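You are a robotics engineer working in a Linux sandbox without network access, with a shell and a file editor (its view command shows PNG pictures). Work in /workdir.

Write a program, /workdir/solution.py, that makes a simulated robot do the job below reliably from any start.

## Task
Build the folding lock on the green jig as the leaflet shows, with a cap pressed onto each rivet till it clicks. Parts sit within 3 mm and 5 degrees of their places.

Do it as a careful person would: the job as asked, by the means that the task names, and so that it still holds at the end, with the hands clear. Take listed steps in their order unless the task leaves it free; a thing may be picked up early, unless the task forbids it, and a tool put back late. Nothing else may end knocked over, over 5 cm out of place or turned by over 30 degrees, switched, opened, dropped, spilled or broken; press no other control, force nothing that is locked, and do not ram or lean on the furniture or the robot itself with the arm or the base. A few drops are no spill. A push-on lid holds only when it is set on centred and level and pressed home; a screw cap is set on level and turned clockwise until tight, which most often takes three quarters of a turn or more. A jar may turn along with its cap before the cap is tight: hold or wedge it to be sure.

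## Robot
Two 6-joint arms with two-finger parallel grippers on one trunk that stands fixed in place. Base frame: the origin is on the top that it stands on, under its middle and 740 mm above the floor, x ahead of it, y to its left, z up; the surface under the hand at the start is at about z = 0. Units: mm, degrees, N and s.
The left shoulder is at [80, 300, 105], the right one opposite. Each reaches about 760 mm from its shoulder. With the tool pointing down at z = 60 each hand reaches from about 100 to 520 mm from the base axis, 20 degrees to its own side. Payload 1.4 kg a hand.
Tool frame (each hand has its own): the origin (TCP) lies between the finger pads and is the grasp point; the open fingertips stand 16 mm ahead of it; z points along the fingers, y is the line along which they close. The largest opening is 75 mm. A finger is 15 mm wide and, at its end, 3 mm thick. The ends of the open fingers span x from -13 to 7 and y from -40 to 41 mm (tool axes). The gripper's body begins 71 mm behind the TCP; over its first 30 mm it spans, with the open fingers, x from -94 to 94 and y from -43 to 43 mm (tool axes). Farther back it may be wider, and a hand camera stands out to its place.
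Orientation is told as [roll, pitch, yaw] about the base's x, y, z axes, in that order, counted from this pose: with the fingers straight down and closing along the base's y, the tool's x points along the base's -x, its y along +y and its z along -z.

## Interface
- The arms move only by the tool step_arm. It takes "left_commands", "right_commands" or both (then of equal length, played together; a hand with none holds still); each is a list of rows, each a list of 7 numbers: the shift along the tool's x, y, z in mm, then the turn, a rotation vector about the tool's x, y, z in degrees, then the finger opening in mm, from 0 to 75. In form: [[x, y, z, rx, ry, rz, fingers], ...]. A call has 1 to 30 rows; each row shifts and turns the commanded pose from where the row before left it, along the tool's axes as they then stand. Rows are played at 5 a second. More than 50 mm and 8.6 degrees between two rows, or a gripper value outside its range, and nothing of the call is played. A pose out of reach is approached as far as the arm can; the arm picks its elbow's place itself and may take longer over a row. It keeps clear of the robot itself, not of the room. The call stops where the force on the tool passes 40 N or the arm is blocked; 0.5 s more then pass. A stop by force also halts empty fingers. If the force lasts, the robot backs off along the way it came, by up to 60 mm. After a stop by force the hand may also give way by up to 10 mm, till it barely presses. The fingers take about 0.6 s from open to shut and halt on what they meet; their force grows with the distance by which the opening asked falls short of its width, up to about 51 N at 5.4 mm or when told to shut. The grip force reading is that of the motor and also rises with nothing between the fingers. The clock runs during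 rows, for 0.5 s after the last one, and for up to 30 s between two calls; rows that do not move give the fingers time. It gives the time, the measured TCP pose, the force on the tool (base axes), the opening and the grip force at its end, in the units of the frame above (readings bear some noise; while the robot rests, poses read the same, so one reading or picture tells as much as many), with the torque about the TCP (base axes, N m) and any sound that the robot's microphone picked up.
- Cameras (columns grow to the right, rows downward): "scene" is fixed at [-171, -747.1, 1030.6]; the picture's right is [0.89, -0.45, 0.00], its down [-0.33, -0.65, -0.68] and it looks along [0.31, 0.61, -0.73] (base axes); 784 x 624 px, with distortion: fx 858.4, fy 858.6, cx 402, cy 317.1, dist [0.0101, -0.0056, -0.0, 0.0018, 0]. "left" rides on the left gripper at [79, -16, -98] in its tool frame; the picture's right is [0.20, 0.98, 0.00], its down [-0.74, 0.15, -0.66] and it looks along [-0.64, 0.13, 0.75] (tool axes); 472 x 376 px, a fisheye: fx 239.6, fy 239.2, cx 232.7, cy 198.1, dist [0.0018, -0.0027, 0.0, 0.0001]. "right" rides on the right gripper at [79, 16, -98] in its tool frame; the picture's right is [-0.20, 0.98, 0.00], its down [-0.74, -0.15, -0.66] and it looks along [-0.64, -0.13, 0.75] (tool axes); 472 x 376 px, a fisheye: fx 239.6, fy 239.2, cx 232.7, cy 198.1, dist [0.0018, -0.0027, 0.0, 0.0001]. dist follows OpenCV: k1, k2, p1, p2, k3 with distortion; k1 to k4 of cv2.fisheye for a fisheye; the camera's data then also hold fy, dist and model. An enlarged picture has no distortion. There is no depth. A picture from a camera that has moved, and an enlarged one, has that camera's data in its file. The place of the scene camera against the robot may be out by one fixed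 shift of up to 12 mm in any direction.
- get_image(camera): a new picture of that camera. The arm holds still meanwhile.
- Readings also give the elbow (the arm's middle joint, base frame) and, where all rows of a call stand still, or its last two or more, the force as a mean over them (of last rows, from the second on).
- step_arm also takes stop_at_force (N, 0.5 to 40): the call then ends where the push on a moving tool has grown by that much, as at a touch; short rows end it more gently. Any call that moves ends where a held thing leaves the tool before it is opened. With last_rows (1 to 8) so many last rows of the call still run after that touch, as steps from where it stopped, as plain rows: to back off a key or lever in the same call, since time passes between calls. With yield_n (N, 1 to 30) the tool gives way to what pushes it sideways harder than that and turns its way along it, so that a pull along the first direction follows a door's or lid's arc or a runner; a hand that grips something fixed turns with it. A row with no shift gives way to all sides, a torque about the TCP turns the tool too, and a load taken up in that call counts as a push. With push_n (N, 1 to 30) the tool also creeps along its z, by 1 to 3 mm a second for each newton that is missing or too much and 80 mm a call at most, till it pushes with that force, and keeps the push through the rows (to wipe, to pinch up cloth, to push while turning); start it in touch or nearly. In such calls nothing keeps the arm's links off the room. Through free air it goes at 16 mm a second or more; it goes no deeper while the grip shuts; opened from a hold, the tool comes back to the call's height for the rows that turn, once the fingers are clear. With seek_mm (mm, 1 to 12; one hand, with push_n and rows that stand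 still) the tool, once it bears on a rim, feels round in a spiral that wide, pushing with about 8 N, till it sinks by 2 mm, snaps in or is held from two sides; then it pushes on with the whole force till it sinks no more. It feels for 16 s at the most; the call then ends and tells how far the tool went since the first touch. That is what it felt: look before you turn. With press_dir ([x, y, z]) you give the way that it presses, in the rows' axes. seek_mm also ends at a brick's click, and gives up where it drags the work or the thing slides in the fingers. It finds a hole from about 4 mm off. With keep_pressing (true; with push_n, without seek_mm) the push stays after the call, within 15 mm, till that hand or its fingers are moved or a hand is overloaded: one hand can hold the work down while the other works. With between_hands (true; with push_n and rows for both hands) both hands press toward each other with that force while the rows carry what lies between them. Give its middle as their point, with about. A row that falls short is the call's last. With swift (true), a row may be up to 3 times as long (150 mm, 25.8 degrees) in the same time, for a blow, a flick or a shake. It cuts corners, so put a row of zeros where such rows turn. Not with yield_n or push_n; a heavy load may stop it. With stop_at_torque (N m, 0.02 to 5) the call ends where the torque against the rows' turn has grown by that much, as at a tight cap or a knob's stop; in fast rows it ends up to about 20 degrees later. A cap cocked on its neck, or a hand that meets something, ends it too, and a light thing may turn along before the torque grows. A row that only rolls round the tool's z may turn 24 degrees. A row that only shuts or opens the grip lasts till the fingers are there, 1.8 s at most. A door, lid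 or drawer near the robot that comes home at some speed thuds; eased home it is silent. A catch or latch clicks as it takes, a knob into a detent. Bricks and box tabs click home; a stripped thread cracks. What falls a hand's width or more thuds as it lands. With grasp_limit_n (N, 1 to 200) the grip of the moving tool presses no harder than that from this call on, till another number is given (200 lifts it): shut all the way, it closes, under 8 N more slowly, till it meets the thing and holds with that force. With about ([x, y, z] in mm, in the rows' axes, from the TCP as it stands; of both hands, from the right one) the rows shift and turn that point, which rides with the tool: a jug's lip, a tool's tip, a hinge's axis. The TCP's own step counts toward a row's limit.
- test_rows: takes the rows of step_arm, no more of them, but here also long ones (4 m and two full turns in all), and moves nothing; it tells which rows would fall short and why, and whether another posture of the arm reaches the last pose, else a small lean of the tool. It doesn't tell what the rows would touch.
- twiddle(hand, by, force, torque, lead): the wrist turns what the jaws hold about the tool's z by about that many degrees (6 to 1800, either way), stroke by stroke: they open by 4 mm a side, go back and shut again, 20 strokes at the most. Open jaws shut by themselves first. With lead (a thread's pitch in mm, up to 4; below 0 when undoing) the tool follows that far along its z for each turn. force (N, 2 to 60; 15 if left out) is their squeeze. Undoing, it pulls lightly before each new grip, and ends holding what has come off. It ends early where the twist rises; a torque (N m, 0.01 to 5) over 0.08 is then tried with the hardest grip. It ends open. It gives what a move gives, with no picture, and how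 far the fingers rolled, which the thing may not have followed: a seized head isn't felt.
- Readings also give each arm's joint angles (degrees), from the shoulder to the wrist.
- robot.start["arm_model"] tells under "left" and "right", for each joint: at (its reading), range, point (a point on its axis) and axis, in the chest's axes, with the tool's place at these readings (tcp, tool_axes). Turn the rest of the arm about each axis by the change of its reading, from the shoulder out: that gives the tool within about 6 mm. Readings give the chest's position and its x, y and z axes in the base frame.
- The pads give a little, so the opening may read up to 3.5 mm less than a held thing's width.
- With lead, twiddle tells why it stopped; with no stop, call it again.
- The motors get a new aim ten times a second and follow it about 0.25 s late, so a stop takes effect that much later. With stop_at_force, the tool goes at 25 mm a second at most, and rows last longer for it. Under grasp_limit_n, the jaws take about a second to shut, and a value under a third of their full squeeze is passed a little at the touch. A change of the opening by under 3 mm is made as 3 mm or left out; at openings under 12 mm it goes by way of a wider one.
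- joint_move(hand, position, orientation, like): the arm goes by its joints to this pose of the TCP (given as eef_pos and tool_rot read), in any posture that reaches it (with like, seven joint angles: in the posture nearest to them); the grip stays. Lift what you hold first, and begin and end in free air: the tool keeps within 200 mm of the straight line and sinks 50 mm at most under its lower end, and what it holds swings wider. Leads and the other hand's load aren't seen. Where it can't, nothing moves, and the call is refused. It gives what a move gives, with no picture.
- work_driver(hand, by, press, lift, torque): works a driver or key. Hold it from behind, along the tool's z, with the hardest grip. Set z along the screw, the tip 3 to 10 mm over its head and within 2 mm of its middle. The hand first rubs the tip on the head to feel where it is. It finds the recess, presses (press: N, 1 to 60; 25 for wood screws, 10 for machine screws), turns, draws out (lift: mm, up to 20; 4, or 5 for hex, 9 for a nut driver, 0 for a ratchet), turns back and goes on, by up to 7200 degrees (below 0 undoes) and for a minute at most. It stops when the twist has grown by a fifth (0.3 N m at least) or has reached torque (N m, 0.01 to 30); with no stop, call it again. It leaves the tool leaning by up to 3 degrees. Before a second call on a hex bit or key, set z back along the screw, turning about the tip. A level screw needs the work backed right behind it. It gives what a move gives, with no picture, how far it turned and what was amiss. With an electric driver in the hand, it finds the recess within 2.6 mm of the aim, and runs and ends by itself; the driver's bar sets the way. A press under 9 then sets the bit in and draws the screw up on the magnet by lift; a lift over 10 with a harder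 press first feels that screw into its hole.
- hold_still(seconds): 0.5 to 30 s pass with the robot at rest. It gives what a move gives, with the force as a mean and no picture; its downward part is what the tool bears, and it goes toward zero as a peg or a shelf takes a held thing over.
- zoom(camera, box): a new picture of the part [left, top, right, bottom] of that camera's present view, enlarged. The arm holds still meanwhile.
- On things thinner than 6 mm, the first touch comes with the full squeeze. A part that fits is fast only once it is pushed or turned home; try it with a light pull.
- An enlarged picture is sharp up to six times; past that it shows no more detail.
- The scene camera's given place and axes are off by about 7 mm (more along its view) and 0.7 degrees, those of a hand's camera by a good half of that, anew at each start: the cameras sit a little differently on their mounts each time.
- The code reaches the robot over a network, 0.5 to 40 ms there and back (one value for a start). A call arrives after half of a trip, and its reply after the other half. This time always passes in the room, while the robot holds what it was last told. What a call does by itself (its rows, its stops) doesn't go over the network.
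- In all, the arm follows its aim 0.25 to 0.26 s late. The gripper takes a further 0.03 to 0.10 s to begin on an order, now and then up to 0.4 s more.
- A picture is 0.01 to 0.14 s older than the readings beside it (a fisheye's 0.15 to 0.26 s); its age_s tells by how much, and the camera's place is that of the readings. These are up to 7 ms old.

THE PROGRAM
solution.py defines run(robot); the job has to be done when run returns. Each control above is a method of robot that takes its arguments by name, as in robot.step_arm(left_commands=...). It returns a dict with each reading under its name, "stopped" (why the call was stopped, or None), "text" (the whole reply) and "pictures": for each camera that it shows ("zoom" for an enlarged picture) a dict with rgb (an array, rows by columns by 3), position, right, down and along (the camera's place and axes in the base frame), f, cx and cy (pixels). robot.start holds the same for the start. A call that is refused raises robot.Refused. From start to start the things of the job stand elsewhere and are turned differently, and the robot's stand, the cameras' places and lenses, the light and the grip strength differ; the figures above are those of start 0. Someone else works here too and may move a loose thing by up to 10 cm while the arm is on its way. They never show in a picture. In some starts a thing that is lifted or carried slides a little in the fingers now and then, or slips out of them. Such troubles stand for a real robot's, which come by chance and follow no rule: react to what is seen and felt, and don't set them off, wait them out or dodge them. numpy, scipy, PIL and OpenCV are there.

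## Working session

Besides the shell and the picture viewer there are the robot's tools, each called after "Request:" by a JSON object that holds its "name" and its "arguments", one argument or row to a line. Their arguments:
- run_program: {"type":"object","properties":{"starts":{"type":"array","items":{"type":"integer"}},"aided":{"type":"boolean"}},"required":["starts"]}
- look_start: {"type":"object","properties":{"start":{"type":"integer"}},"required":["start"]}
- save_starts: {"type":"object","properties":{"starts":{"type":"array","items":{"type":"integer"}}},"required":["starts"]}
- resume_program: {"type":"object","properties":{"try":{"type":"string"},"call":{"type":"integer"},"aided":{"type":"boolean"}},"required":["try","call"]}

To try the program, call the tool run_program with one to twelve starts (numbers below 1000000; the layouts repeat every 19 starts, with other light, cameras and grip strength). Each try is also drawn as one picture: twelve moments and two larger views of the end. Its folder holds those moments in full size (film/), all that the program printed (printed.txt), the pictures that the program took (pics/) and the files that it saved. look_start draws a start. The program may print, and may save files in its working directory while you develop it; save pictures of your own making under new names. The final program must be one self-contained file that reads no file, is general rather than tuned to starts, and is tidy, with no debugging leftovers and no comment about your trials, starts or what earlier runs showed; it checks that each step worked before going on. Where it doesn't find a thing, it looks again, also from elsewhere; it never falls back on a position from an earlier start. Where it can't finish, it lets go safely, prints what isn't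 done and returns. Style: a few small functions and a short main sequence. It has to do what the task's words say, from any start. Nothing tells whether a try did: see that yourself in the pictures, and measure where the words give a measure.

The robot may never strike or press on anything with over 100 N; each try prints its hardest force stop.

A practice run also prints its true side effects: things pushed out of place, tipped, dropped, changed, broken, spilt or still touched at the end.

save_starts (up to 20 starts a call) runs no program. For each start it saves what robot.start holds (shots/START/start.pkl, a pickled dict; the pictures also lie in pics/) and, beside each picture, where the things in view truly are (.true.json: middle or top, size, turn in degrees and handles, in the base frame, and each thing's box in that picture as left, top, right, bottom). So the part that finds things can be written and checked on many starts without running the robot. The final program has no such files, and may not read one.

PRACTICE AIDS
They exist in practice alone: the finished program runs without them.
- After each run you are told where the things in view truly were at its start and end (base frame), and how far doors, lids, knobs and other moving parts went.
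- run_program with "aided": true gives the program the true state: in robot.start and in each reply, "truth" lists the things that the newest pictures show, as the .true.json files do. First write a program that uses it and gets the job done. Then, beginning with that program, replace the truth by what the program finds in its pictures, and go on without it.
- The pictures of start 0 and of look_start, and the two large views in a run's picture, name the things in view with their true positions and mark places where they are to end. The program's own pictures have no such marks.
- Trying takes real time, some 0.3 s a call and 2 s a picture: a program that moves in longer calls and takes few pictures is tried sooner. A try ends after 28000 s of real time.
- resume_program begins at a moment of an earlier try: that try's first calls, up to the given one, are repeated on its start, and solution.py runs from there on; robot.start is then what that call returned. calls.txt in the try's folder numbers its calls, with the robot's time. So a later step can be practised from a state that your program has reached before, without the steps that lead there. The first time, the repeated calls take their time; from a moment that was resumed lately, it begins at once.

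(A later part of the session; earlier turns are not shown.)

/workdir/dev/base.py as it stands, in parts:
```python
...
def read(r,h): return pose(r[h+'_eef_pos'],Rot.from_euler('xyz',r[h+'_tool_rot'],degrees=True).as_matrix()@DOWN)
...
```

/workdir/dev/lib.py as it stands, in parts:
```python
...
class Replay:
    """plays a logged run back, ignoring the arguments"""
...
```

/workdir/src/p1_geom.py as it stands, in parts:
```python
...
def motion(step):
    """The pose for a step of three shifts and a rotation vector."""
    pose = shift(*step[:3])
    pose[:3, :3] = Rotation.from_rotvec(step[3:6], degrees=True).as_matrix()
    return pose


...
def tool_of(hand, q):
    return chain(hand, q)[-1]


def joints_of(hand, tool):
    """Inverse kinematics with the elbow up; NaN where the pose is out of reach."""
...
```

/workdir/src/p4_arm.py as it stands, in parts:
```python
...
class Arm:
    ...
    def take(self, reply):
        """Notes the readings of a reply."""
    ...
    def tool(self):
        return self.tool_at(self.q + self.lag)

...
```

```bash
cd /workdir; cat > dev/s17.py <<'E'
exec(open('dev/lib.py').read())
r=Replay('runs/016_start39');h='right';a=Arm(r,h);T=tool_of(h,a.q)
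for i,(n,k,rep,tag) in enumerate(r.log[1:48]):
    for row in k[h+'_commands']: T=T@motion(np.array(row[:6]))
    q0=a.q;a.take(rep);aim=joints_of(h,T)
    if tag: print('%-2s %-4s z%3.0f'%(tag[0],tag[1],a.tool[2,3]),'want',(tag[2]-q0)[:5],'got',(a.q-q0)[:5],'aim-q',(aim-a.q)[:5])
E
python3 dev/s17.py
```

```text
A  side z108 want [-0.05  0.26 -0.42  0.17  0.  ] got [ 0.11  0.45 -0.85 -0.01 -0.03] aim-q [ 0.21  0.58 -0.63  3.38  0.03]
A  side z107 want [-0.16 -0.19  0.43  0.18  0.03] got [ 0.07  0.43 -0.53  0.1   0.  ] aim-q [0.11 0.02 0.2  3.4  0.06]
A  side z106 want [-0.24 -0.62  0.96  0.08  0.03] got [-0.02 -0.24  0.89 -0.05  0.09] aim-q [ 0.04 -0.18 -0.02  3.52 -0.02]
A  down z101 want [-0.09 -0.19  2.13 -1.93  0.  ] got [-0.01 -0.13  1.75  0.08 -0.06] aim-q [ 0.06 -0.25  0.36  1.5   0.04]
A  up   z106 want [-0.11  0.2  -2.15  1.96 -0.  ] got [-0.03  0.01 -1.72  0.03 -0.03] aim-q [ 0.08 -0.05 -0.07  3.43  0.08]
B  side z105 want [-0.27 -0.18  0.3  -0.09 -0.01] got [-0.2  -0.28  0.67 -0.7  -0.  ] aim-q [-0.11 -0.14 -0.2   0.25 -0.05]
B  side z105 want [-0.07  0.1  -0.37  0.6  -0.01] got [-0.1  -0.08  0.25  0.37 -0.04] aim-q [-0.2   0.42 -0.79  0.58  0.  ]
B  side z104 want [ 0.03  0.18 -0.62  0.23  0.03] got [-0.19  0.44 -0.45  0.04  0.23] aim-q [-0.01 -0.02 -0.34  0.54 -0.08]
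B  down z 95 want [ 0.13 -0.17  2.1  -1.92  0.  ] got [ 0.05 -0.09  2.18 -2.21  0.06] aim-q [-0.   -0.32  0.09 -0.06 -0.06]
B  up   z103 want [ 0.06  0.16 -2.09  1.93 -0.  ] got [-0.02  0.06 -1.86  1.92 -0.06] aim-q [-0.03  0.34 -0.39  0.36  0.06]
B7 side z103 want [ 0.06  0.33 -0.54  0.21 -0.  ] got [-0.07  0.09 -0.12  0.13  0.03] aim-q [-0.04  0.41 -0.54  0.33 -0.04]
B7 side z104 want [ 0.13  0.25 -0.42  0.09 -0.03] got [ 0.04  0.19 -0.62  0.21  0.03] aim-q [-0.01  0.23  0.08  0.12 -0.15]
B7 side z103 want [ 0.09  0.06  0.2  -0.12 -0.06] got [ 0.07  0.22 -0.17 -0.24 -0.06] aim-q [-0.04  0.01  0.49 -0.13 -0.08]
B7 down z 94 want [ 0.02 -0.18  2.11 -1.92  0.  ] got [-0.08 -0.15  2.32 -2.3   0.06] aim-q [ 0.12 -0.19 -0.1   0.13 -0.06]
B7 up   z100 want [ 0.08  0.17 -2.09  1.94 -0.  ] got [ 0.16  0.08 -1.47  1.61 -0.03] aim-q [-0.2   0.26 -0.74  0.57  0.03]
A  side z101 want [ 0.06 -0.03  0.04 -0.01  0.01] got [-0.12  0.02 -0.33  0.09  0.03] aim-q [ 0.05  0.21 -0.37  0.47  0.01]
A  side z100 want [ 0.18 -0.05  0.37 -0.1  -0.02] got [ 0.06 -0.03  0.41 -0.16 -0.03] aim-q [ 0.09  0.21 -0.53  0.56  0.02]
A  side z101 want [ 0.12 -0.02 -0.05  0.06  0.01] got [ 0.13 -0.04 -0.27  0.2  -0.01] aim-q [ 0.05  0.24 -0.29  0.41  0.04]
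A  down z 93 want [-0.11 -0.16  2.07 -1.91  0.  ] got [ 0.    0.05  1.91 -1.65  0.01] aim-q [ 0.06  0.02 -0.13  0.16  0.04]
A  up   z101 want [-0.13  0.15 -2.07  1.93 -0.  ] got [-0.06 -0.02 -1.83  1.63  0.03] aim-q [ 0.11  0.2  -0.36  0.45  0.01]
B  side z100 want [-0.06  0.16 -0.25  0.11  0.  ] got [-0.04 -0.05  0.19 -0.05  0.03] aim-q [ 0.05  0.44 -0.62  0.51 -0.03]
B  side z100 want [-0.02  0.2  -0.45  0.16 -0.03] got [-0.04  0.07 -0.09  0.02 -0.  ] aim-q [ 0.05  0.37 -0.53  0.49 -0.15]
B  side z101 want [ 0.02  0.13 -0.36  0.14 -0.03] got [ 0.02  0.11 -0.26  0.16  0.  ] aim-q [-0.01  0.27 -0.26  0.33 -0.15]
B  down z 93 want [ 0.02 -0.15  2.07 -1.9   0.  ] got [ 0.06 -0.03  1.65 -1.94 -0.  ] aim-q [-0.01 -0.36  0.59 -0.31  0.  ]
B  up   z101 want [-0.06  0.16 -2.09  1.93 -0.  ] got [-0.   -0.04 -1.67  1.61 -0.03] aim-q [-0.05  0.44 -0.58  0.68  0.02]
B7 side z101 want [ 0.02  0.12 -0.19  0.08  0.  ] got [ 0.06  0.03 -0.07  0.04  0.  ] aim-q [ 0.08  0.26 -0.25  0.29  0.01]
B7 side z101 want [-0.04  0.09 -0.13  0.05  0.  ] got [ 0.05  0.15 -0.27  0.11  0.  ] aim-q [0.1  0.11 0.02 0.18 0.  ]
B7 side z100 want [-0.09 -0.06  0.14 -0.07 -0.  ] got [-0.03 -0.03  0.15 -0.44 -0.  ] aim-q [ 0.14 -0.2   0.1   0.12  0.  ]
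B7 down z 91 want [-0.08 -0.16  2.08 -1.91  0.  ] got [-0.06  0.06  2.   -2.09  0.09] aim-q [ 0.1  -0.39  0.19 -0.06 -0.09]
B7 up   z 99 want [-0.04  0.15 -2.06  1.93 -0.  ] got [ 0.02 -0.1  -1.65  1.56 -0.06] aim-q [-0.06  0.42 -0.53  0.61  0.06]
A  side z 98 want [-0.01 -0.23  0.37 -0.13  0.  ] got [ 0.02 -0.02  0.24  0.01 -0.03] aim-q [-0.03  0.21 -0.4   0.47  0.09]
A  side z 98 want [-0.03 -0.21  0.13 -0.14  0.03] got [0. 0. 0. 0. 0.] aim-q [ 0.    0.07 -0.31  0.37  0.11]
A  side z 98 want [-0.03 -0.21  0.13 -0.14  0.03] got [ 0.03 -0.03  0.04 -0.02  0.  ] aim-q [ 0.01 -0.05 -0.26  0.3   0.14]
A  down z 90 want [-0.1  -0.14  2.04 -1.89  0.  ] got [-0.04 -0.13  2.13 -1.93  0.13] aim-q [ 0.07 -0.05 -0.35  0.34  0.01]
A  up   z 98 want [-0.08  0.13 -2.03  1.91 -0.  ] got [ 0.04 -0.11 -1.7   1.53 -0.1 ] aim-q [ 0.01  0.19 -0.68  0.72  0.11]
B  side z 97 want [ 0.02 -0.01  0.01  0.    0.  ] got [-0.02  0.01  0.1  -0.14  0.09] aim-q [ 0.26 -0.08 -0.05  0.2  -0.07]
B  side z 98 want [ 0.04 -0.01 -0.1   0.15 -0.09] got [-0.01 -0.   -0.11  0.24 -0.06] aim-q [ 0.25 -0.13 -0.15  0.26 -0.15]
B  side z 98 want [ 0.05 -0.01  0.02 -0.09 -0.03] got [ 0.07 -0.01  0.04 -0.47  0.06] aim-q [ 0.16 -0.08  0.07  0.02 -0.21]
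B  down z 89 want [-0.11 -0.13  2.03 -1.89  0.  ] got [-0.03  0.01  1.9  -2.1  -0.07] aim-q [ 0.08 -0.38  0.3  -0.13  0.07]
B  up   z 96 want [-0.1   0.12 -2.02  1.91 -0.  ] got [-0.01 -0.11 -1.41  1.43 -0.03] aim-q [-0.04  0.47 -0.78  0.83  0.03]
B7 side z 95 want [-0.12 -0.05  0.08 -0.02 -0.  ] got [-0.11 -0.14  0.37 -0.59  0.09] aim-q [-0.01 -0.08 -0.17  0.43 -0.09]
B7 side z 96 want [-0.01  0.09 -0.29  0.57 -0.09] got [ 0.07 -0.05  0.02  0.48 -0.06] aim-q [-0.18  0.31 -0.43  0.33 -0.12]
B7 side z 95 want [-0.08  0.14 -0.31  0.09 -0.03] got [-0.09  0.2  -0.26  0.05  0.  ] aim-q [-0.02  0.1  -0.17  0.28 -0.12]
B7 down z 86 want [ 0.07 -0.11  1.99 -1.87  0.  ] got [ 0.01 -0.32  2.56 -2.37  0.06] aim-q [ 0.03  0.04 -0.45  0.25 -0.06]
B7 up   z 92 want [ 0.03  0.09 -1.96  1.89 -0.  ] got [-0.03 -0.05 -1.25  1.29 -0.  ] aim-q [-0.01  0.3  -0.84  0.84 -0.  ]
A  side z 92 want [ 0.12 -0.25  0.4  -0.14  0.  ] got [ 0.09  0.07 -0.07  0.12 -0.06] aim-q [-0.05 -0.02 -0.36  0.57  0.06]
```

```bash
cd /workdir; ls; wc -l src/*.py dev/*.py; cat src/p1_geom.py src/p2_shapes.py
```

```text
an1.py
an2.py
an3.py
an4.py
an4b.py
an5.py
dev
mont.py
pics
runs
shots
showlog.py
solution.py
src
start0
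tmp
  115 src/p1_geom.py
  182 src/p2_shapes.py
  183 src/p3_vision.py
  124 src/p4_arm.py
  102 src/p5_survey.py
  173 src/p6_bench.py
  153 src/p7_scan.py
   71 dev/base.py
   43 dev/dims.py
   24 dev/e1.py
   22 dev/e10.py
   37 dev/e2.py
   36 dev/e3.py
   39 dev/e4.py
   32 dev/e4lib.py
   12 dev/e5.py
   42 dev/e6.py
   10 dev/e7.py
    7 dev/e8.py
   20 dev/e9.py
   77 dev/lib.py
   10 dev/log.py
   27 dev/s1.py
    8 dev/s10.py
   21 dev/s11.py
   18 dev/s12.py
   15 dev/s13.py
   18 dev/s14.py
   21 dev/s15.py
   11 dev/s16.py
    6 dev/s17.py
   18 dev/s2.py
   15 dev/s3.py
   14 dev/s4.py
   20 dev/s5.py
   24 dev/s6.py
    8 dev/s7.py
   18 dev/s8.py
   33 dev/s9.py
   41 dev/vis0.py
 1850 total
"""Builds the folding lock on its jig. Poses are 4 x 4 matrices; units are mm, degrees and N."""
from dataclasses import dataclass
from functools import lru_cache

import cv2
import numpy as np
from scipy.optimize import least_squares
from scipy.spatial import ConvexHull, cKDTree
from scipy.spatial.transform import Rotation

# ---------------------------------------------------------------- poses and kinematics

X, Y, Z = 0, 1, 2
inv = np.linalg.inv
norm = np.linalg.norm


def shift(x=0.0, y=0.0, z=0.0):
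    xyz = np.stack(np.broadcast_arrays(x, y, z), -1)
    pose = np.tile(np.eye(4), xyz.shape[:-1] + (1, 1))
    pose[..., :3, 3] = xyz
    return pose


def turn(axis, degrees):
    angle = np.radians(degrees)
    i, j = (axis + 1) % 3, (axis + 2) % 3
    pose = np.tile(np.eye(4), np.shape(angle) + (1, 1))
    pose[..., i, i] = pose[..., j, j] = np.cos(angle)
    pose[..., j, i], pose[..., i, j] = np.sin(angle), -np.sin(angle)
    return pose


def motion(step):
    """The pose for a step of three shifts and a rotation vector."""
    pose = shift(*step[:3])
    pose[:3, :3] = Rotation.from_rotvec(step[3:6], degrees=True).as_matrix()
    return pose


def step_between(a, b):
    """The step, along a's own axes, that leads from pose a to pose b."""
    d = inv(a) @ b
    return np.concatenate([d[..., :3, 3], Rotation.from_matrix(d[..., :3, :3]).as_rotvec(degrees=True)], -1)


def carry(pose, points):
    return np.asarray(points, float) @ np.swapaxes(pose[..., :3, :3], -1, -2) + (
        pose[..., None, :3, 3] if pose.ndim > 2 else pose[:3, 3])


def heading(vector):
    return np.degrees(np.arctan2(vector[..., 1], vector[..., 0]))


def angle_between(a, b):
    return np.degrees(np.arccos(np.clip(np.sum(a * b, -1), -1, 1)))


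DOWN = turn(Y, 180)
SHOULDER = {"left": np.array([60.0, 300, 105]), "right": np.array([60.0, -300, 105])}
JOINTS = [((0, 0, 0), Z, 0), ((20, 0, 0), Y, 0), ((0, 0, 264), Y, -90),
          ((245, 0, 60), Y, -90), ((0, 0, -74), X, 0), ((0, 0, 0), Z, 0)]
WRIST_TO_TCP = np.array([44, 0, 166.3])
LIMITS = np.array([[-148, 148], [-88, 118], [2, 175], [-88, 88], [-88, 88], [-118, 118]])
STIFFNESS = np.array([80, 80, 80, 20, 10, 10.0])  # N m per radian
MASSES = [(1.5, 1, (0, 0, 132)), (1.0, 2, (122, 0, 30)), (0.47, 3, (0, 0, -37)),
          (0.4, 4, (0, 0, 0)), (0.7, 5, (0, 0, -65))]  # kg, joint, place


def chain(hand, q):
    """The frames of the six joints and of the tool."""
    frames = [shift(*SHOULDER[hand])]
    for (offset, axis, zero), angle in zip(JOINTS, np.moveaxis(q, -1, 0)):
        frames.append(frames[-1] @ shift(*offset) @ turn(axis, angle + zero))
    return frames[1:] + [frames[-1] @ DOWN @ shift(*WRIST_TO_TCP)]


def tool_of(hand, q):
    return chain(hand, q)[-1]


def joints_of(hand, tool):
    """Inverse kinematics with the elbow up; NaN where the pose is out of reach."""
    wrist = tool[..., :3, 3] - tool[..., :3, :3] @ WRIST_TO_TCP - SHOULDER[hand]
    swing = heading(wrist)
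    m = turn(Z, -swing) @ tool @ DOWN
    pitch = np.arctan2(m[..., 0, 2], m[..., 2, 2])
    x = np.hypot(wrist[..., 0], wrist[..., 1]) - 20 + 74 * np.sin(pitch)
    z = wrist[..., 2] + 74 * np.cos(pitch)
    upper, fore, span = 264, np.hypot(245, 60), np.hypot(x, z)
    with np.errstate(invalid="ignore"):
        lift = np.arctan2(x, z) - np.arccos((upper ** 2 + span ** 2 - fore ** 2) / (2 * upper * span))
        elbow = np.arccos((span ** 2 - upper ** 2 - fore ** 2) / (2 * upper * fore)) + np.arctan2(60, 245)
    return np.degrees(np.stack([np.radians(swing), lift, elbow, pitch + np.pi - lift - elbow,
                                -np.arcsin(np.clip(m[..., 1, 2], -1, 1)), np.arctan2(m[..., 1, 0], m[..., 1, 1])], -1))


def joint_room(q):
    """Degrees left to the nearest joint limit or to the stretched elbow."""
    room = np.minimum(q - LIMITS[:, 0], LIMITS[:, 1] - q).min(-1)
    return np.nan_to_num(np.minimum(room, (q[..., 2] - 25) / 2), nan=-90)


def torques(frames, point, force, last=5):
    """The joint torques in N m from a force at a point that rides on the joint `last`."""
    return np.stack([(j <= last) * np.sum(frames[j][..., :3, axis] * np.cross(point - frames[j][..., :3, 3], force), -1)
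                     for j, (_, axis, _) in enumerate(JOINTS)], -1) / 1000


def weight_torques(hand, q):
    frames = chain(hand, q)
    return sum(torques(frames, (frames[j] @ [*place, 1])[..., :3], [0, 0, -9.81 * kg], j) for kg, j, place in MASSES)


# ---------------------------------------------------------------- shapes of the things

def circle(radius, x=0.0, y=0.0, start=0, sweep=360, count=24):
    a = np.radians(start + np.linspace(0, sweep, count + 1))
    return np.c_[x + radius * np.cos(a), y + radius * np.sin(a)]


def outline(x0, x1, half, r0, r1):
    """A closed rectangle about the x axis, with corner radii r0 at x0 and r1 at x1."""
    corners = [(r1, x1 - r1, half - r1), (r0, x0 + r0, half - r0), (r0, x0 + r0, r0 - half), (r1, x1 - r1, r1 - half)]
    line = np.vstack([circle(r, x, y, 90 * i, 90, 6) for i, (r, x, y) in enumerate(corners)])
    return np.vstack([line, line[:1]])


def at_height(line, z):
    return np.c_[line, np.full(len(line), z)]


def prism(line, z0, z1):
    return np.vstack([at_height(line, z0), at_height(line, z1)])


def rim(radius, z, x=0.0):
    return at_height(circle(radius, x), z)


def faces(corners, margin):
    """The planes of the convex hull of some corners, moved outward by a margin."""
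    return np.unique(ConvexHull(corners).equations.round(5), axis=0) - [0, 0, 0, margin]


class Shape:
    """What a camera sees of a thing: sharp edges, the flanks of upright barrels and the solids that hide them."""

    def __init__(self, edges, solids=(), barrels=(), spacing=1.0, margin=-0.15):
        points, tangents = [], []
        for line in edges:
            run = np.r_[0, np.cumsum(norm(np.diff(line, axis=0), axis=1))]
            marks = np.arange(spacing / 2, run[-1], spacing)
            before, here, after = (np.stack([np.interp(marks + d, run, c) for c in line.T], -1) for d in (-0.4, 0, 0.4))
            points.append(here)
            tangents.append((after - before) / norm(after - before, axis=1, keepdims=True))
        self.points, self.tangents = np.vstack(points), np.vstack(tangents)
        self.flanks = np.array([(r, z) for r, z0, z1 in barrels for z in np.arange(z0 + 0.5, z1, spacing)]).reshape(-1, 2)
        self.solids, self.hulls = solids, [faces(corners, margin) for corners in solids]
        self.corners = np.vstack([*solids, self.points])
        self.spacing, self.radius = spacing, norm(self.corners, axis=1).max()

    def edges(self, eye):
        """Edge points and their tangents for an eye given in the shape's own frame."""
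        radius, z = np.tile(self.flanks, (2, 1)).T
        side = np.repeat([1, -1], len(self.flanks))
        a = np.radians(heading(eye)) + side * np.arccos(np.minimum(1, radius / norm(eye[:2])))
        return (np.vstack([self.points, np.c_[radius * np.cos(a), radius * np.sin(a), z]]),
                np.vstack([self.tangents, np.tile([0, 0, 1.0], (len(z), 1))]))

    def hides(self, points, eye):
        """Which points lie behind the shape, all in its own frame."""
        hidden = np.zeros(len(points), bool)
        for planes in self.hulls:
            depth = points @ planes[:, :3].T + planes[:, 3]
            fall = depth - (planes[:, :3] @ eye + planes[:, 3]) + 1e-9
            t = depth / fall
            hidden |= np.where(fall > 0, t, 0).max(1, initial=0) < np.where(fall < 0, t, 1).min(1, initial=1)
        return hidden


def lathe(profile):
    return np.vstack([rim(radius, z) for radius, z in profile])


def rivet_shape():
    rims = [(8, 0.45), (8, 3.6), (5, 3.6), (5, 20.2), (5, 21.2), (5, 23.15), (3.4, 24.85)]
    return Shape([rim(*r) for r in rims], [lathe([(7.6, 0), *rims[:2]]), lathe(rims[2:])], [(8, 0.4, 3.6), (5, 3.6, 20)], 0.8)


def cap_shape():
    rims = [(9, 0), (9, 10.65), (7.66, 12.6)]
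    return Shape([rim(*r) for r in (rims[0], rims[2], (5.9, 0))], [lathe(rims)], [(9, 0, 10.65)], 0.8)


def link_shape():
    """Along x, with the square end at +x."""
    side = outline(-75.1, 75.15, 11.9, 11.8, 5.9)
    holes = [rim(6.1, 7, x) for x in (-PITCH / 2, PITCH / 2)]
    return Shape([at_height(side, 0.4), at_height(side, 6.6), *holes], [np.vstack([prism(side, 0.4, 6.6), prism(0.95 * side, 0, 7)])], spacing=1.5)


def head_shape():
    """Along x, with the tongue at +x."""
    body, tongue = outline(-39.2, 36, 19.6, 3, 3), outline(36, 72, 12, 0.01, 11.99)
    edges = [at_height(body, 1.9), at_height(body, 26.4), at_height(tongue, 17.5), rim(6.03, 17.5, 60), rim(8.95, 30.6, -19.3)]
    return Shape(edges, [np.vstack([prism(body, 1.9, 26.4), prism(0.9 * body, 0, 28)]), prism(tongue, 10.5, 17.5)], spacing=1.5)


def post_shape():
    rims = [(11, 0), (11, 10.5), (5, 10.5), (5, 21.5), (3.4, 23.15)]
    return Shape([rim(*r) for r in rims], [lathe(rims[:2]), lathe(rims[2:])], [(11, 0, 10.5), (5, 10.5, 21.5)])


def slab(length, width, z0, z1, spacing, margin=-0.15):
    side = outline(-length / 2, length / 2, width / 2, 1, 1)
    return Shape([at_height(side, z0), at_height(side, z1)], [prism(side, z0, z1)], spacing=spacing, margin=margin)


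def finger_shape(side, margin):
    front, tip, heel, back = (8.5, 1.3, -46), (5.4, -0.2, 15), (-5.2, -0.2, 15), (-62.2, 2.5, -51)
    nail, knee, top = (6.1, 2.6, 15), (6.2, 7.3, -12.6), (6.6, 19.7, -43)
    waist = [knee, (-23.7, 7.3, -12.6), (6.8, 0.5, -12.6), (-29, 0.9, -12.6)]
    solids = [[tip, heel, nail, (-5.2, 2.6, 15), *waist],
              [*waist, front, back, top, (-47, 19.7, -43), (10, 25, -63), (10, 2, -63), (-72, 25, -63), (-72, 3, -63)]]
    edges = [[front, tip], [tip, heel], [heel, (-45.2, 1.7, -31.2)], [nail, knee], [knee, top]]
    return Shape(*([np.array(c) * [1, side, 1] for c in group] for group in (edges, solids)), margin=margin)


PITCH = np.hypot(40, 120)
BOARD = 14.0  # the height of the jig's top
PINS = np.array([(-72 + 40 * i, 60 * (-1) ** i, BOARD) for i in range(7)])  # six rings and the post
RING = Shape([rim(13, 2.7), rim(13, 0), rim(9.05, 2.7), rim(8.35, 1.9)],
             [lathe([(13, 0), (13, 1.9)])])
JIG = ([(RING, shift(*pin)) for pin in PINS[:6]] + [(post_shape(), shift(*PINS[6])), (slab(379, 169, 0.7, 13.3, 5), shift())]
       + [(slab(19.4, 4, 0, 3.8, 1.5), shift(-162, 60 + y, BOARD)) for y in (-23, 23)])
FINGERS = {margin: [finger_shape(side, margin) for side in (-1, 1)] for margin in (-0.05, 0.8, 9)}
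PALM = slab(108, 140, -140, -60, 50)


def fingers(opening, margin=0.8):
    return [(shape, shift(y=side * opening / 2)) for shape, side in zip(FINGERS[margin], (-1, 1))]


def moved(pose, pieces):
    return [(shape, pose @ place) for shape, place in pieces]


class Kind:
    """A sort of part: how it may lie, and how it is gripped, always across its y axis."""

    def __init__(self, name, shape, opening, widths, grips, tilts=(0,), weight=0.0):
        self.name, self.shape, self.pieces = name, shape, [(shape, np.eye(4))]
        self.opening, self.widths, self.weight = opening, widths, weight
        self.round = len(shape.flanks) > 0
        self.middle = (shape.corners.min(0) + shape.corners.max(0)) / 2 * [0, 0, 1]
        self.rests = [self.grounded(turn(Y, tilt) @ shift(*-self.middle), 0) for tilt in tilts]
        pad = DOWN @ shift(z=-12)
        self.grasps = np.vstack([shift(z=height) @ turn(Z, flip) @ turn(Y, np.arange(first, last + 1, 6)) @ pad
                                 for height, first, last in grips for flip in ([0] if self.round else [0, 180])])
        rolls = shift(z=grips[0][0]) @ turn(X, np.arange(-10, 11, 5)) @ shift(z=-grips[0][0])
        self.variants = turn(Z, np.arange(0, 360, 15)) if self.round else rolls

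    def grounded(self, poses, level):
        """The poses moved up or down until the part touches that level."""
        return shift(z=level - carry(poses, self.shape.corners)[..., 2].min(-1)) @ poses

    def lying(self, rest, yaws):
        """A way to lie, turned about the vertical; one yaw does for a round part on its end."""
        return turn(Z, np.array(yaws[:1] if self.round and abs(rest[2, 2]) > 0.99 else yaws)) @ rest


RIVET = Kind("rivet", rivet_shape(), 22, (6.5, 17), [(14, -102, 48), (2, 72, 252)], (0, 99))
CAP = Kind("cap", cap_shape(), 28, (15, 19), [(7, -180, 174)], (0, 90, 180))
LINK = Kind("link", link_shape(), 35, (21, 25), [(5, -36, 36)])
HEAD = Kind("lock head", head_shape(), 54, (37, 41), [(16, -36, 36)])


@dataclass(eq=False)
class Part:
    kind: Kind
    pose: np.ndarray

    @property
    def piece(self):
        return self.kind.shape, self.pose

    @property
    def corners(self):
        return carry(self.pose, self.kind.shape.corners)

    @property
    def middle(self):
        return carry(self.pose, self.kind.middle)
```

```bash
cd /workdir; cat src/p3_vision.py src/p4_arm.py
```

```text
# ---------------------------------------------------------------- pictures and edge fitting

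class View:
    """A picture, the pose of its camera, and the solids in front of it as (shape, pose)."""

    def __init__(self, picture, pose, solids=()):
        self.rgb, self.pose, self.solids = picture["rgb"], pose, list(solids)
        self.focal = np.array([picture["f"], picture.get("fy", picture["f"])])
        self.centre = np.array([picture["cx"], picture["cy"]])
        self.fisheye = picture["dist"] if picture.get("model") == "fisheye" else None

    @property
    def eye(self):
        return self.pose[:3, 3]

    def project(self, points):
        c = (points - self.eye) @ self.pose[:3, :3]
        if self.fisheye is None:
            return c[..., :2] / np.maximum(c[..., 2:], 1e-3) * self.focal + self.centre
        r = norm(c[..., :2], axis=-1, keepdims=True) + 1e-9
        angle = np.arctan2(r, c[..., 2:])
        return c[..., :2] / r * angle * np.polyval([*self.fisheye[::-1], 1], angle ** 2) * self.focal + self.centre

    def sees(self, points, solids=(), border=5):
        pixels = self.project(points)
        seen = ((pixels > border) & (pixels < np.array(self.rgb.shape[1::-1]) - 1 - border)).all(-1)
        if self.fisheye is not None:
            seen &= norm(pixels - self.centre, axis=-1) < 235
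        for shape, pose in [*self.solids, *solids]:
            back = inv(pose)
            seen[seen] = ~shape.hides(carry(back, points[seen]), carry(back, self.eye))
        return seen

    @lru_cache(9)
    def slope(self, blur):
        """The colour gradients along the columns and rows, and the level of their noise."""
        smooth = cv2.GaussianBlur(self.rgb.astype(np.float32), (0, 0), blur)
        du, dv = (cv2.Scharr(smooth, -1, *order, scale=1 / 32) for order in ((1, 0), (0, 1)))
        return du, dv, max(2.5 * float(np.sqrt(np.median((du ** 2 + dv ** 2)[::3, ::3].sum(-1)))), 1 / blur)

    @lru_cache(12)
    def field(self, blur, spread):
        """Clear edges as complex numbers up to size 1, at twice the angle of their normals."""
        du, dv, noise = self.slope(blur)
        field = ((du + 1j * dv) ** 2).sum(-1) / ((du ** 2 + dv ** 2).sum(-1) + noise ** 2)
        parts = cv2.GaussianBlur(np.dstack([field.real, field.imag]), (0, 0), spread)
        return parts[..., 0] + 1j * parts[..., 1]


def closest(views, point, count):
    """The views that show a point from nearest by."""
    showing = [view for view in views if view.sees(point[None]).all()]
    return sorted(showing, key=lambda view: norm(view.eye[:2] - point[:2]))[:count]


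def sample(image, pixels):
    pixels = pixels.astype(np.float32)
    return cv2.remap(image, pixels[..., 0], pixels[..., 1], cv2.INTER_LINEAR, borderMode=cv2.BORDER_REPLICATE)


class Edges:
    """The visible edges of rigidly joined pieces, given as (shape, pose in the whole), in one view."""

    def __init__(self, view, pieces, pose, around=()):
        self.view = view
        points, tangents, lengths = [], [], []
        for shape, place in pieces:
            p, t = shape.edges(carry(inv(pose @ place), view.eye))
            points.append(carry(place, p))
            tangents.append(t @ place[:3, :3].T)
            lengths.append(np.full(len(p), shape.spacing))
        solids = [(shape, pose @ place) for shape, place in pieces] + list(around)
        seen = view.sees(carry(pose, np.vstack(points)), solids)
        self.points, self.tangents, lengths = (np.concatenate(a)[seen] for a in (points, tangents, lengths))
        self.count, placed = seen.sum(), carry(pose, self.points)
        scales, pixels = view.focal[0] / norm(placed - view.eye, axis=1), view.project(placed)
        self.scale = np.median(scales) if self.count else 1
        self.blur = float(np.clip(round(0.15 * self.scale * 2) / 2, 0.8, 1.5))
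        crowd = cKDTree(pixels).query_ball_point(pixels, 1.3 * np.minimum(lengths, 1) * scales, return_length=True)
        self.lengths = lengths * np.minimum(1, 3 / crowd)  # edges that coincide in the picture count once

    def linear(self, pose):
        """Pixels, normals, and how the pixels follow a step of the pose."""
        def pixels_at(offset):
            return self.view.project(carry(pose, self.points + offset))
        pixels = pixels_at(0)
        along = pixels_at(0.01 * self.tangents) - pixels
        normals = along[:, ::-1] * [1, -1] / (norm(along, axis=1, keepdims=True) + 1e-12)
        by_shift = np.stack([pixels_at(0.01 * axis) - pixels for axis in np.eye(3)], -1) / 0.01
        return pixels, normals, np.dstack([by_shift, np.radians(np.cross(self.points[:, None], by_shift))])

    def support(self, pose, steps, spread):
        """How well the picture bears out the edges after each of some steps of the pose."""
        every = 1 + self.count * len(steps) // 400000
        pixels, normals, jacobian, lengths = (a[::every] for a in (*self.linear(pose), self.lengths))
        field = self.view.field(self.blur, 1.5 ** round(np.log(max(0.5, spread * self.scale)) / np.log(1.5)))
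        u, v = np.rint(pixels.T[:, None] + steps @ jacobian.transpose(1, 2, 0)).astype(int)
        values = field[np.clip(v, 0, field.shape[0] - 1), np.clip(u, 0, field.shape[1] - 1)]
        return (values @ (lengths * (normals[:, 0] - 1j * normals[:, 1]) ** 2)).real / np.sqrt(lengths.sum() / every)

    def measure(self, pose, reach):
        """Per edge point: the offset in pixels to the nearest clear edge, its clarity and the Jacobian."""
        pixels, normals, jacobian = self.linear(pose)
        reach = max(1.5, reach * self.scale)
        offsets = np.linspace(-1.5 * reach, 1.5 * reach, 2 * int(min(3 * reach, 30)) + 1)
        du, dv, noise = self.view.slope(self.blur)
        du, dv = (sample(d, pixels[:, None] + offsets[:, None] * normals[:, None]) for d in (du, dv))
        nu, nv = normals[:, 0, None, None], normals[:, 1, None, None]
        across, along = ((du * nu + dv * nv) ** 2).sum(-1), ((du * nv - dv * nu) ** 2).sum(-1)
        clarity = np.maximum(0, across - 3 * along) / (across + noise ** 2)
        peak = np.zeros(across.shape, bool)
        peak[:, 1:-1] = (across[:, 1:-1] > across[:, :-2]) & (across[:, 1:-1] >= across[:, 2:])
        merit = peak * clarity * across ** 0.15 * np.exp(-0.5 * (offsets / reach) ** 2)
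        rows, best = np.arange(self.count), np.clip(merit.argmax(1), 1, len(offsets) - 2)
        a, b, c = (np.sqrt(across[rows, best + k]) for k in (-1, 0, 1))
        found = offsets[best] + np.clip(0.5 * (c - a) / (2 * b - a - c + 1e-9), -1, 1) * (offsets[1] - offsets[0])
        return found, (peak * clarity)[rows, best], np.einsum("ni,nik->nk", normals, jacobian)


@dataclass
class Fit:
    pose: np.ndarray
    match: float = 0.0  # the share of the visible edges that was found
    length: float = 0.0  # mm of visible edges

    @property
    def evidence(self):
        return (self.match - 0.2) * self.length


def base_axes(pose):
    """Turns a step along a pose's own axes into one along the axes of the views' frame."""
    return np.kron(np.eye(2), pose[:3, :3])


def edges_in(views, pieces, pose, around):
    return [edges for edges in (Edges(view, pieces, pose, around) for view in views) if edges.count > 3]


def search(views, pieces, poses, reaches, pitch, around=()):
    """Within three shifts and three turns of each of some poses, that which the views bear out most; the best first."""
    size = np.ptp(np.vstack([carry(place, shape.corners) for shape, place in pieces]), axis=0).max()
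    pitches = np.repeat([pitch, np.degrees(2 * pitch / size)], 3)
    counts = np.rint(np.array(reaches) / pitches).astype(int)
    marks = np.indices(2 * counts + 1).reshape(6, -1).T - counts
    grid, best = marks[norm(marks[:, :3] / (counts[:3] + 0.5), axis=1) <= 1] * pitches, []
    for pose in poses:
        steps, seen = grid @ base_axes(pose), edges_in(views, pieces, pose, around)
        support = sum((edges.support(pose, steps, 0.7 * pitch) for edges in seen), -1e-6 * norm(steps, axis=1))
        best.append((support.max(), pose @ motion(steps[support.argmax()])))
    return [pose for _, pose in sorted(best, key=lambda b: -b[0])]


def refine(views, pieces, pose, spread, prior=None, around=(), reach=1.0):
    """Fits the pose of some pieces to the edges in the views; it is thought to lie within `spread` of the prior."""
    prior, seen = pose if prior is None else prior, edges_in(views, pieces, pose, around)
    if not seen:
        return Fit(pose)
    holding = base_axes(prior).T @ np.diag(1 / np.square(spread)) @ base_axes(prior)
    scale = np.concatenate([np.full(edges.count, edges.scale) for edges in seen])
    for width in [*np.geomspace(reach, 0.2, 5), 0.2]:
        found, clarity, jacobian = (np.concatenate(a) for a in zip(*(edges.measure(pose, width) for edges in seen)))
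        tolerance, sigma = np.maximum(0.8, 0.7 * width * scale), np.maximum(0.5, 0.12 * scale)
        step, away = np.zeros(6), step_between(prior, pose)
        for _ in range(4):
            agreement = clarity / (1 + ((found - jacobian @ step) / tolerance) ** 2) ** 2
            weighted = jacobian.T * agreement / np.maximum(sigma, 0.5 * tolerance) ** 2 / 4
            step = np.linalg.solve(weighted @ jacobian + holding, weighted @ found - holding @ away)
        pose = pose @ motion(step)
    lengths = np.concatenate([edges.lengths for edges in seen])
    close = clarity * np.exp(-0.5 * ((found - jacobian @ step) / np.maximum(0.8, 0.2 * scale)) ** 2)
    return Fit(pose, np.average(close, weights=lengths), lengths.sum())


def find(views, pieces, poses, reaches, pitch, spread, around=(), tries=1):
    """A search followed by a coarse and a fine fit."""
    fits = []
    for prior in search(views, pieces, poses, reaches, pitch, around)[:tries]:
        pose = refine(views, pieces, prior, spread, prior, around, 1.3 * pitch).pose
        fits.append(refine(views, pieces, pose, spread, prior, around, 0.5 * pitch))
    return max(fits, key=lambda fit: fit.evidence)


# ---------------------------------------------------------------- the arms

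class Trouble(Exception):
    """A step has not worked."""


# What an arm's readings miss, by rows: the joints' zeros, their sag per N m, the seat of its base and that of its camera.
USUAL_ERRORS = np.array([[0] * 6, [0, 0.05, 0.08, 0.5, 0.5, 0], [0, 0, -3.5, 0, -0.9, 0], [0] * 6])
ERROR_SPREAD = np.array([[0.6, 1, 1.2, 3, 1.5, 4], [0, 0.05, 0.12, 0.3, 0.3, 0], [1.5, 1.5, 2, 0.3, 0.4, 0], [0.3, 0.2, 0.6, 0.4, 0.25, 0.25]])
PLAY = np.array([0.12, 0, 0, 0, 0, 0])
FRICTION = np.array([0.11, 0.24, 0.17, 0.35, 0.12, 0.17])  # degrees by which a joint stays behind its aim


class Arm:
    def __init__(self, robot, hand):
        self.robot, self.hand = robot, hand
        self.errors = USUAL_ERRORS
        self.lens = robot.start["pictures"][hand]
        self.q, self.lag = None, np.zeros(6)
        self.take(robot.start)
        self.aim, self.grip, self.weight, self.parked = self.q, 75.0, 0.0, True
        camera = shift(*self.lens["position"])
        camera[:3, :3] = Rotation.from_matrix(np.array([self.lens[k] for k in ("right", "down", "along")]).T).as_matrix()
        self.mount = inv(tool_of(hand, self.q)) @ camera

    def take(self, reply):
        """Notes the readings of a reply."""
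        pose = shift(*reply[self.hand + "_eef_pos"])
        pose[:3, :3] = Rotation.from_euler("xyz", reply[self.hand + "_tool_rot"], degrees=True).as_matrix()
        q = joints_of(self.hand, pose @ DOWN)
        if self.q is not None:
            self.lag = np.clip(self.lag - (q - self.q), -PLAY, PLAY)
        self.q, self.opening, self.reply = q, reply[self.hand + "_opening"], reply

    def bend(self, q):
        return self.errors[0] + self.errors[1] * weight_torques(self.hand, q)

    @property
    def seat(self):
        return shift(*SHOULDER[self.hand]) @ motion(self.errors[2]) @ shift(*-SHOULDER[self.hand])

    @property
    def camera(self):
        return motion(self.errors[3]) @ self.mount

    def tool_at(self, q):
        """Where the tool truly is at these readings of the motors."""
        return self.seat @ tool_of(self.hand, q + self.bend(q))

    @property
    def tool(self):
        return self.tool_at(self.q + self.lag)

    def motors_for(self, tool):
        q = joints_of(self.hand, inv(self.seat) @ tool)
        return q - self.bend(q - self.errors[0])

    def droop(self, tool, force=None):
        """What the aims of the soft joints need beyond a pose to exert a force there, by default that which bears the load."""
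        frames = chain(self.hand, joints_of(self.hand, tool))
        return np.degrees(torques(frames, carry(tool, [0, 0, 12]), [0, 0, self.weight if force is None else force]) / STIFFNESS)

    def rows(self, start, aims):
        poses = tool_of(self.hand, np.array([start, *aims]))
        return [[*map(float, step), float(self.grip)] for step in step_between(poses[:-1], poses[1:])]

    def play(self, aims):
        """Sends one row for each aim of the joints."""
        for first in range(0, len(aims), 30):
            some = aims[first:first + 30]
            self.take(self.robot.step_arm(**{self.hand + "_commands": self.rows(self.aim, some)}))
            self.aim = some[-1]
            if self.reply["stopped"] or "out of reach" in self.reply["text"]:
                self.aim = self.q
                raise Trouble(self.reply["stopped"] or "the arm fell short")

    def ramp(self, start, end, stride):
        """Aims from start to end, at most `stride` mm apart."""
        poses = tool_of(self.hand, np.linspace(start, end, 9))
        step = step_between(poses[:-1], poses[1:])
        count = 8 * max(norm(step[:, :3], axis=1).max() / stride, norm(step[:, 3:], axis=1).max() / min(7, stride / 2))
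        return list(np.linspace(start, end, int(count) + 2)[1:])

    def follow(self, way, stride=35.0, rest=1):
        aims = [self.aim]
        for q in way:
            aims += self.ramp(aims[-1], q, stride)
        self.play(aims[1:] + aims[-1:] * rest)

    def set_grip(self, opening):
        self.grip = opening
        self.play([self.aim] * 3)

    def view(self, picture):
        view = View(picture, np.eye(4))
        view.arm, view.q, view.opening = self, self.q + self.lag, self.opening
        return self.locate(view)

    def locate(self, view):
        """Places a view of this arm by what is now known of its errors."""
        view.tool = self.tool_at(view.q)
        view.pose = view.tool @ self.camera
        view.solids = moved(view.tool, [*fingers(view.opening), (PALM, shift(-40))])
        return view

    def look(self):
        return self.view(self.robot.get_image(camera=self.hand)["pictures"][self.hand])

    def zoom(self, points, border=6.0):
        """An enlarged picture of some points, with a border in mm around them."""
        whole = View(self.lens, self.tool @ self.camera)
        pixels = whole.project(points)
        low, high = pixels.min(0), pixels.max(0)
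        half = np.clip((high - low).max() / 2 + border * whole.focal[0] / norm(points - whole.eye, axis=1).min(), 38, 150)
        middle = np.clip((low + high) / 2, half, np.array(whole.rgb.shape[1::-1]) - 1 - half)
        box = [int(v) for v in np.r_[middle - half, middle + half]]
        return self.view(self.robot.zoom(camera=self.hand, box=box)["pictures"]["zoom"])


def pointing(x, y, z, yaw=0.0, pitch=0.0, roll=0.0):
    """A tool pose; a positive pitch raises the camera."""
    return shift(x, y, z) @ turn(Z, yaw) @ turn(Y, pitch) @ turn(X, roll) @ DOWN
```

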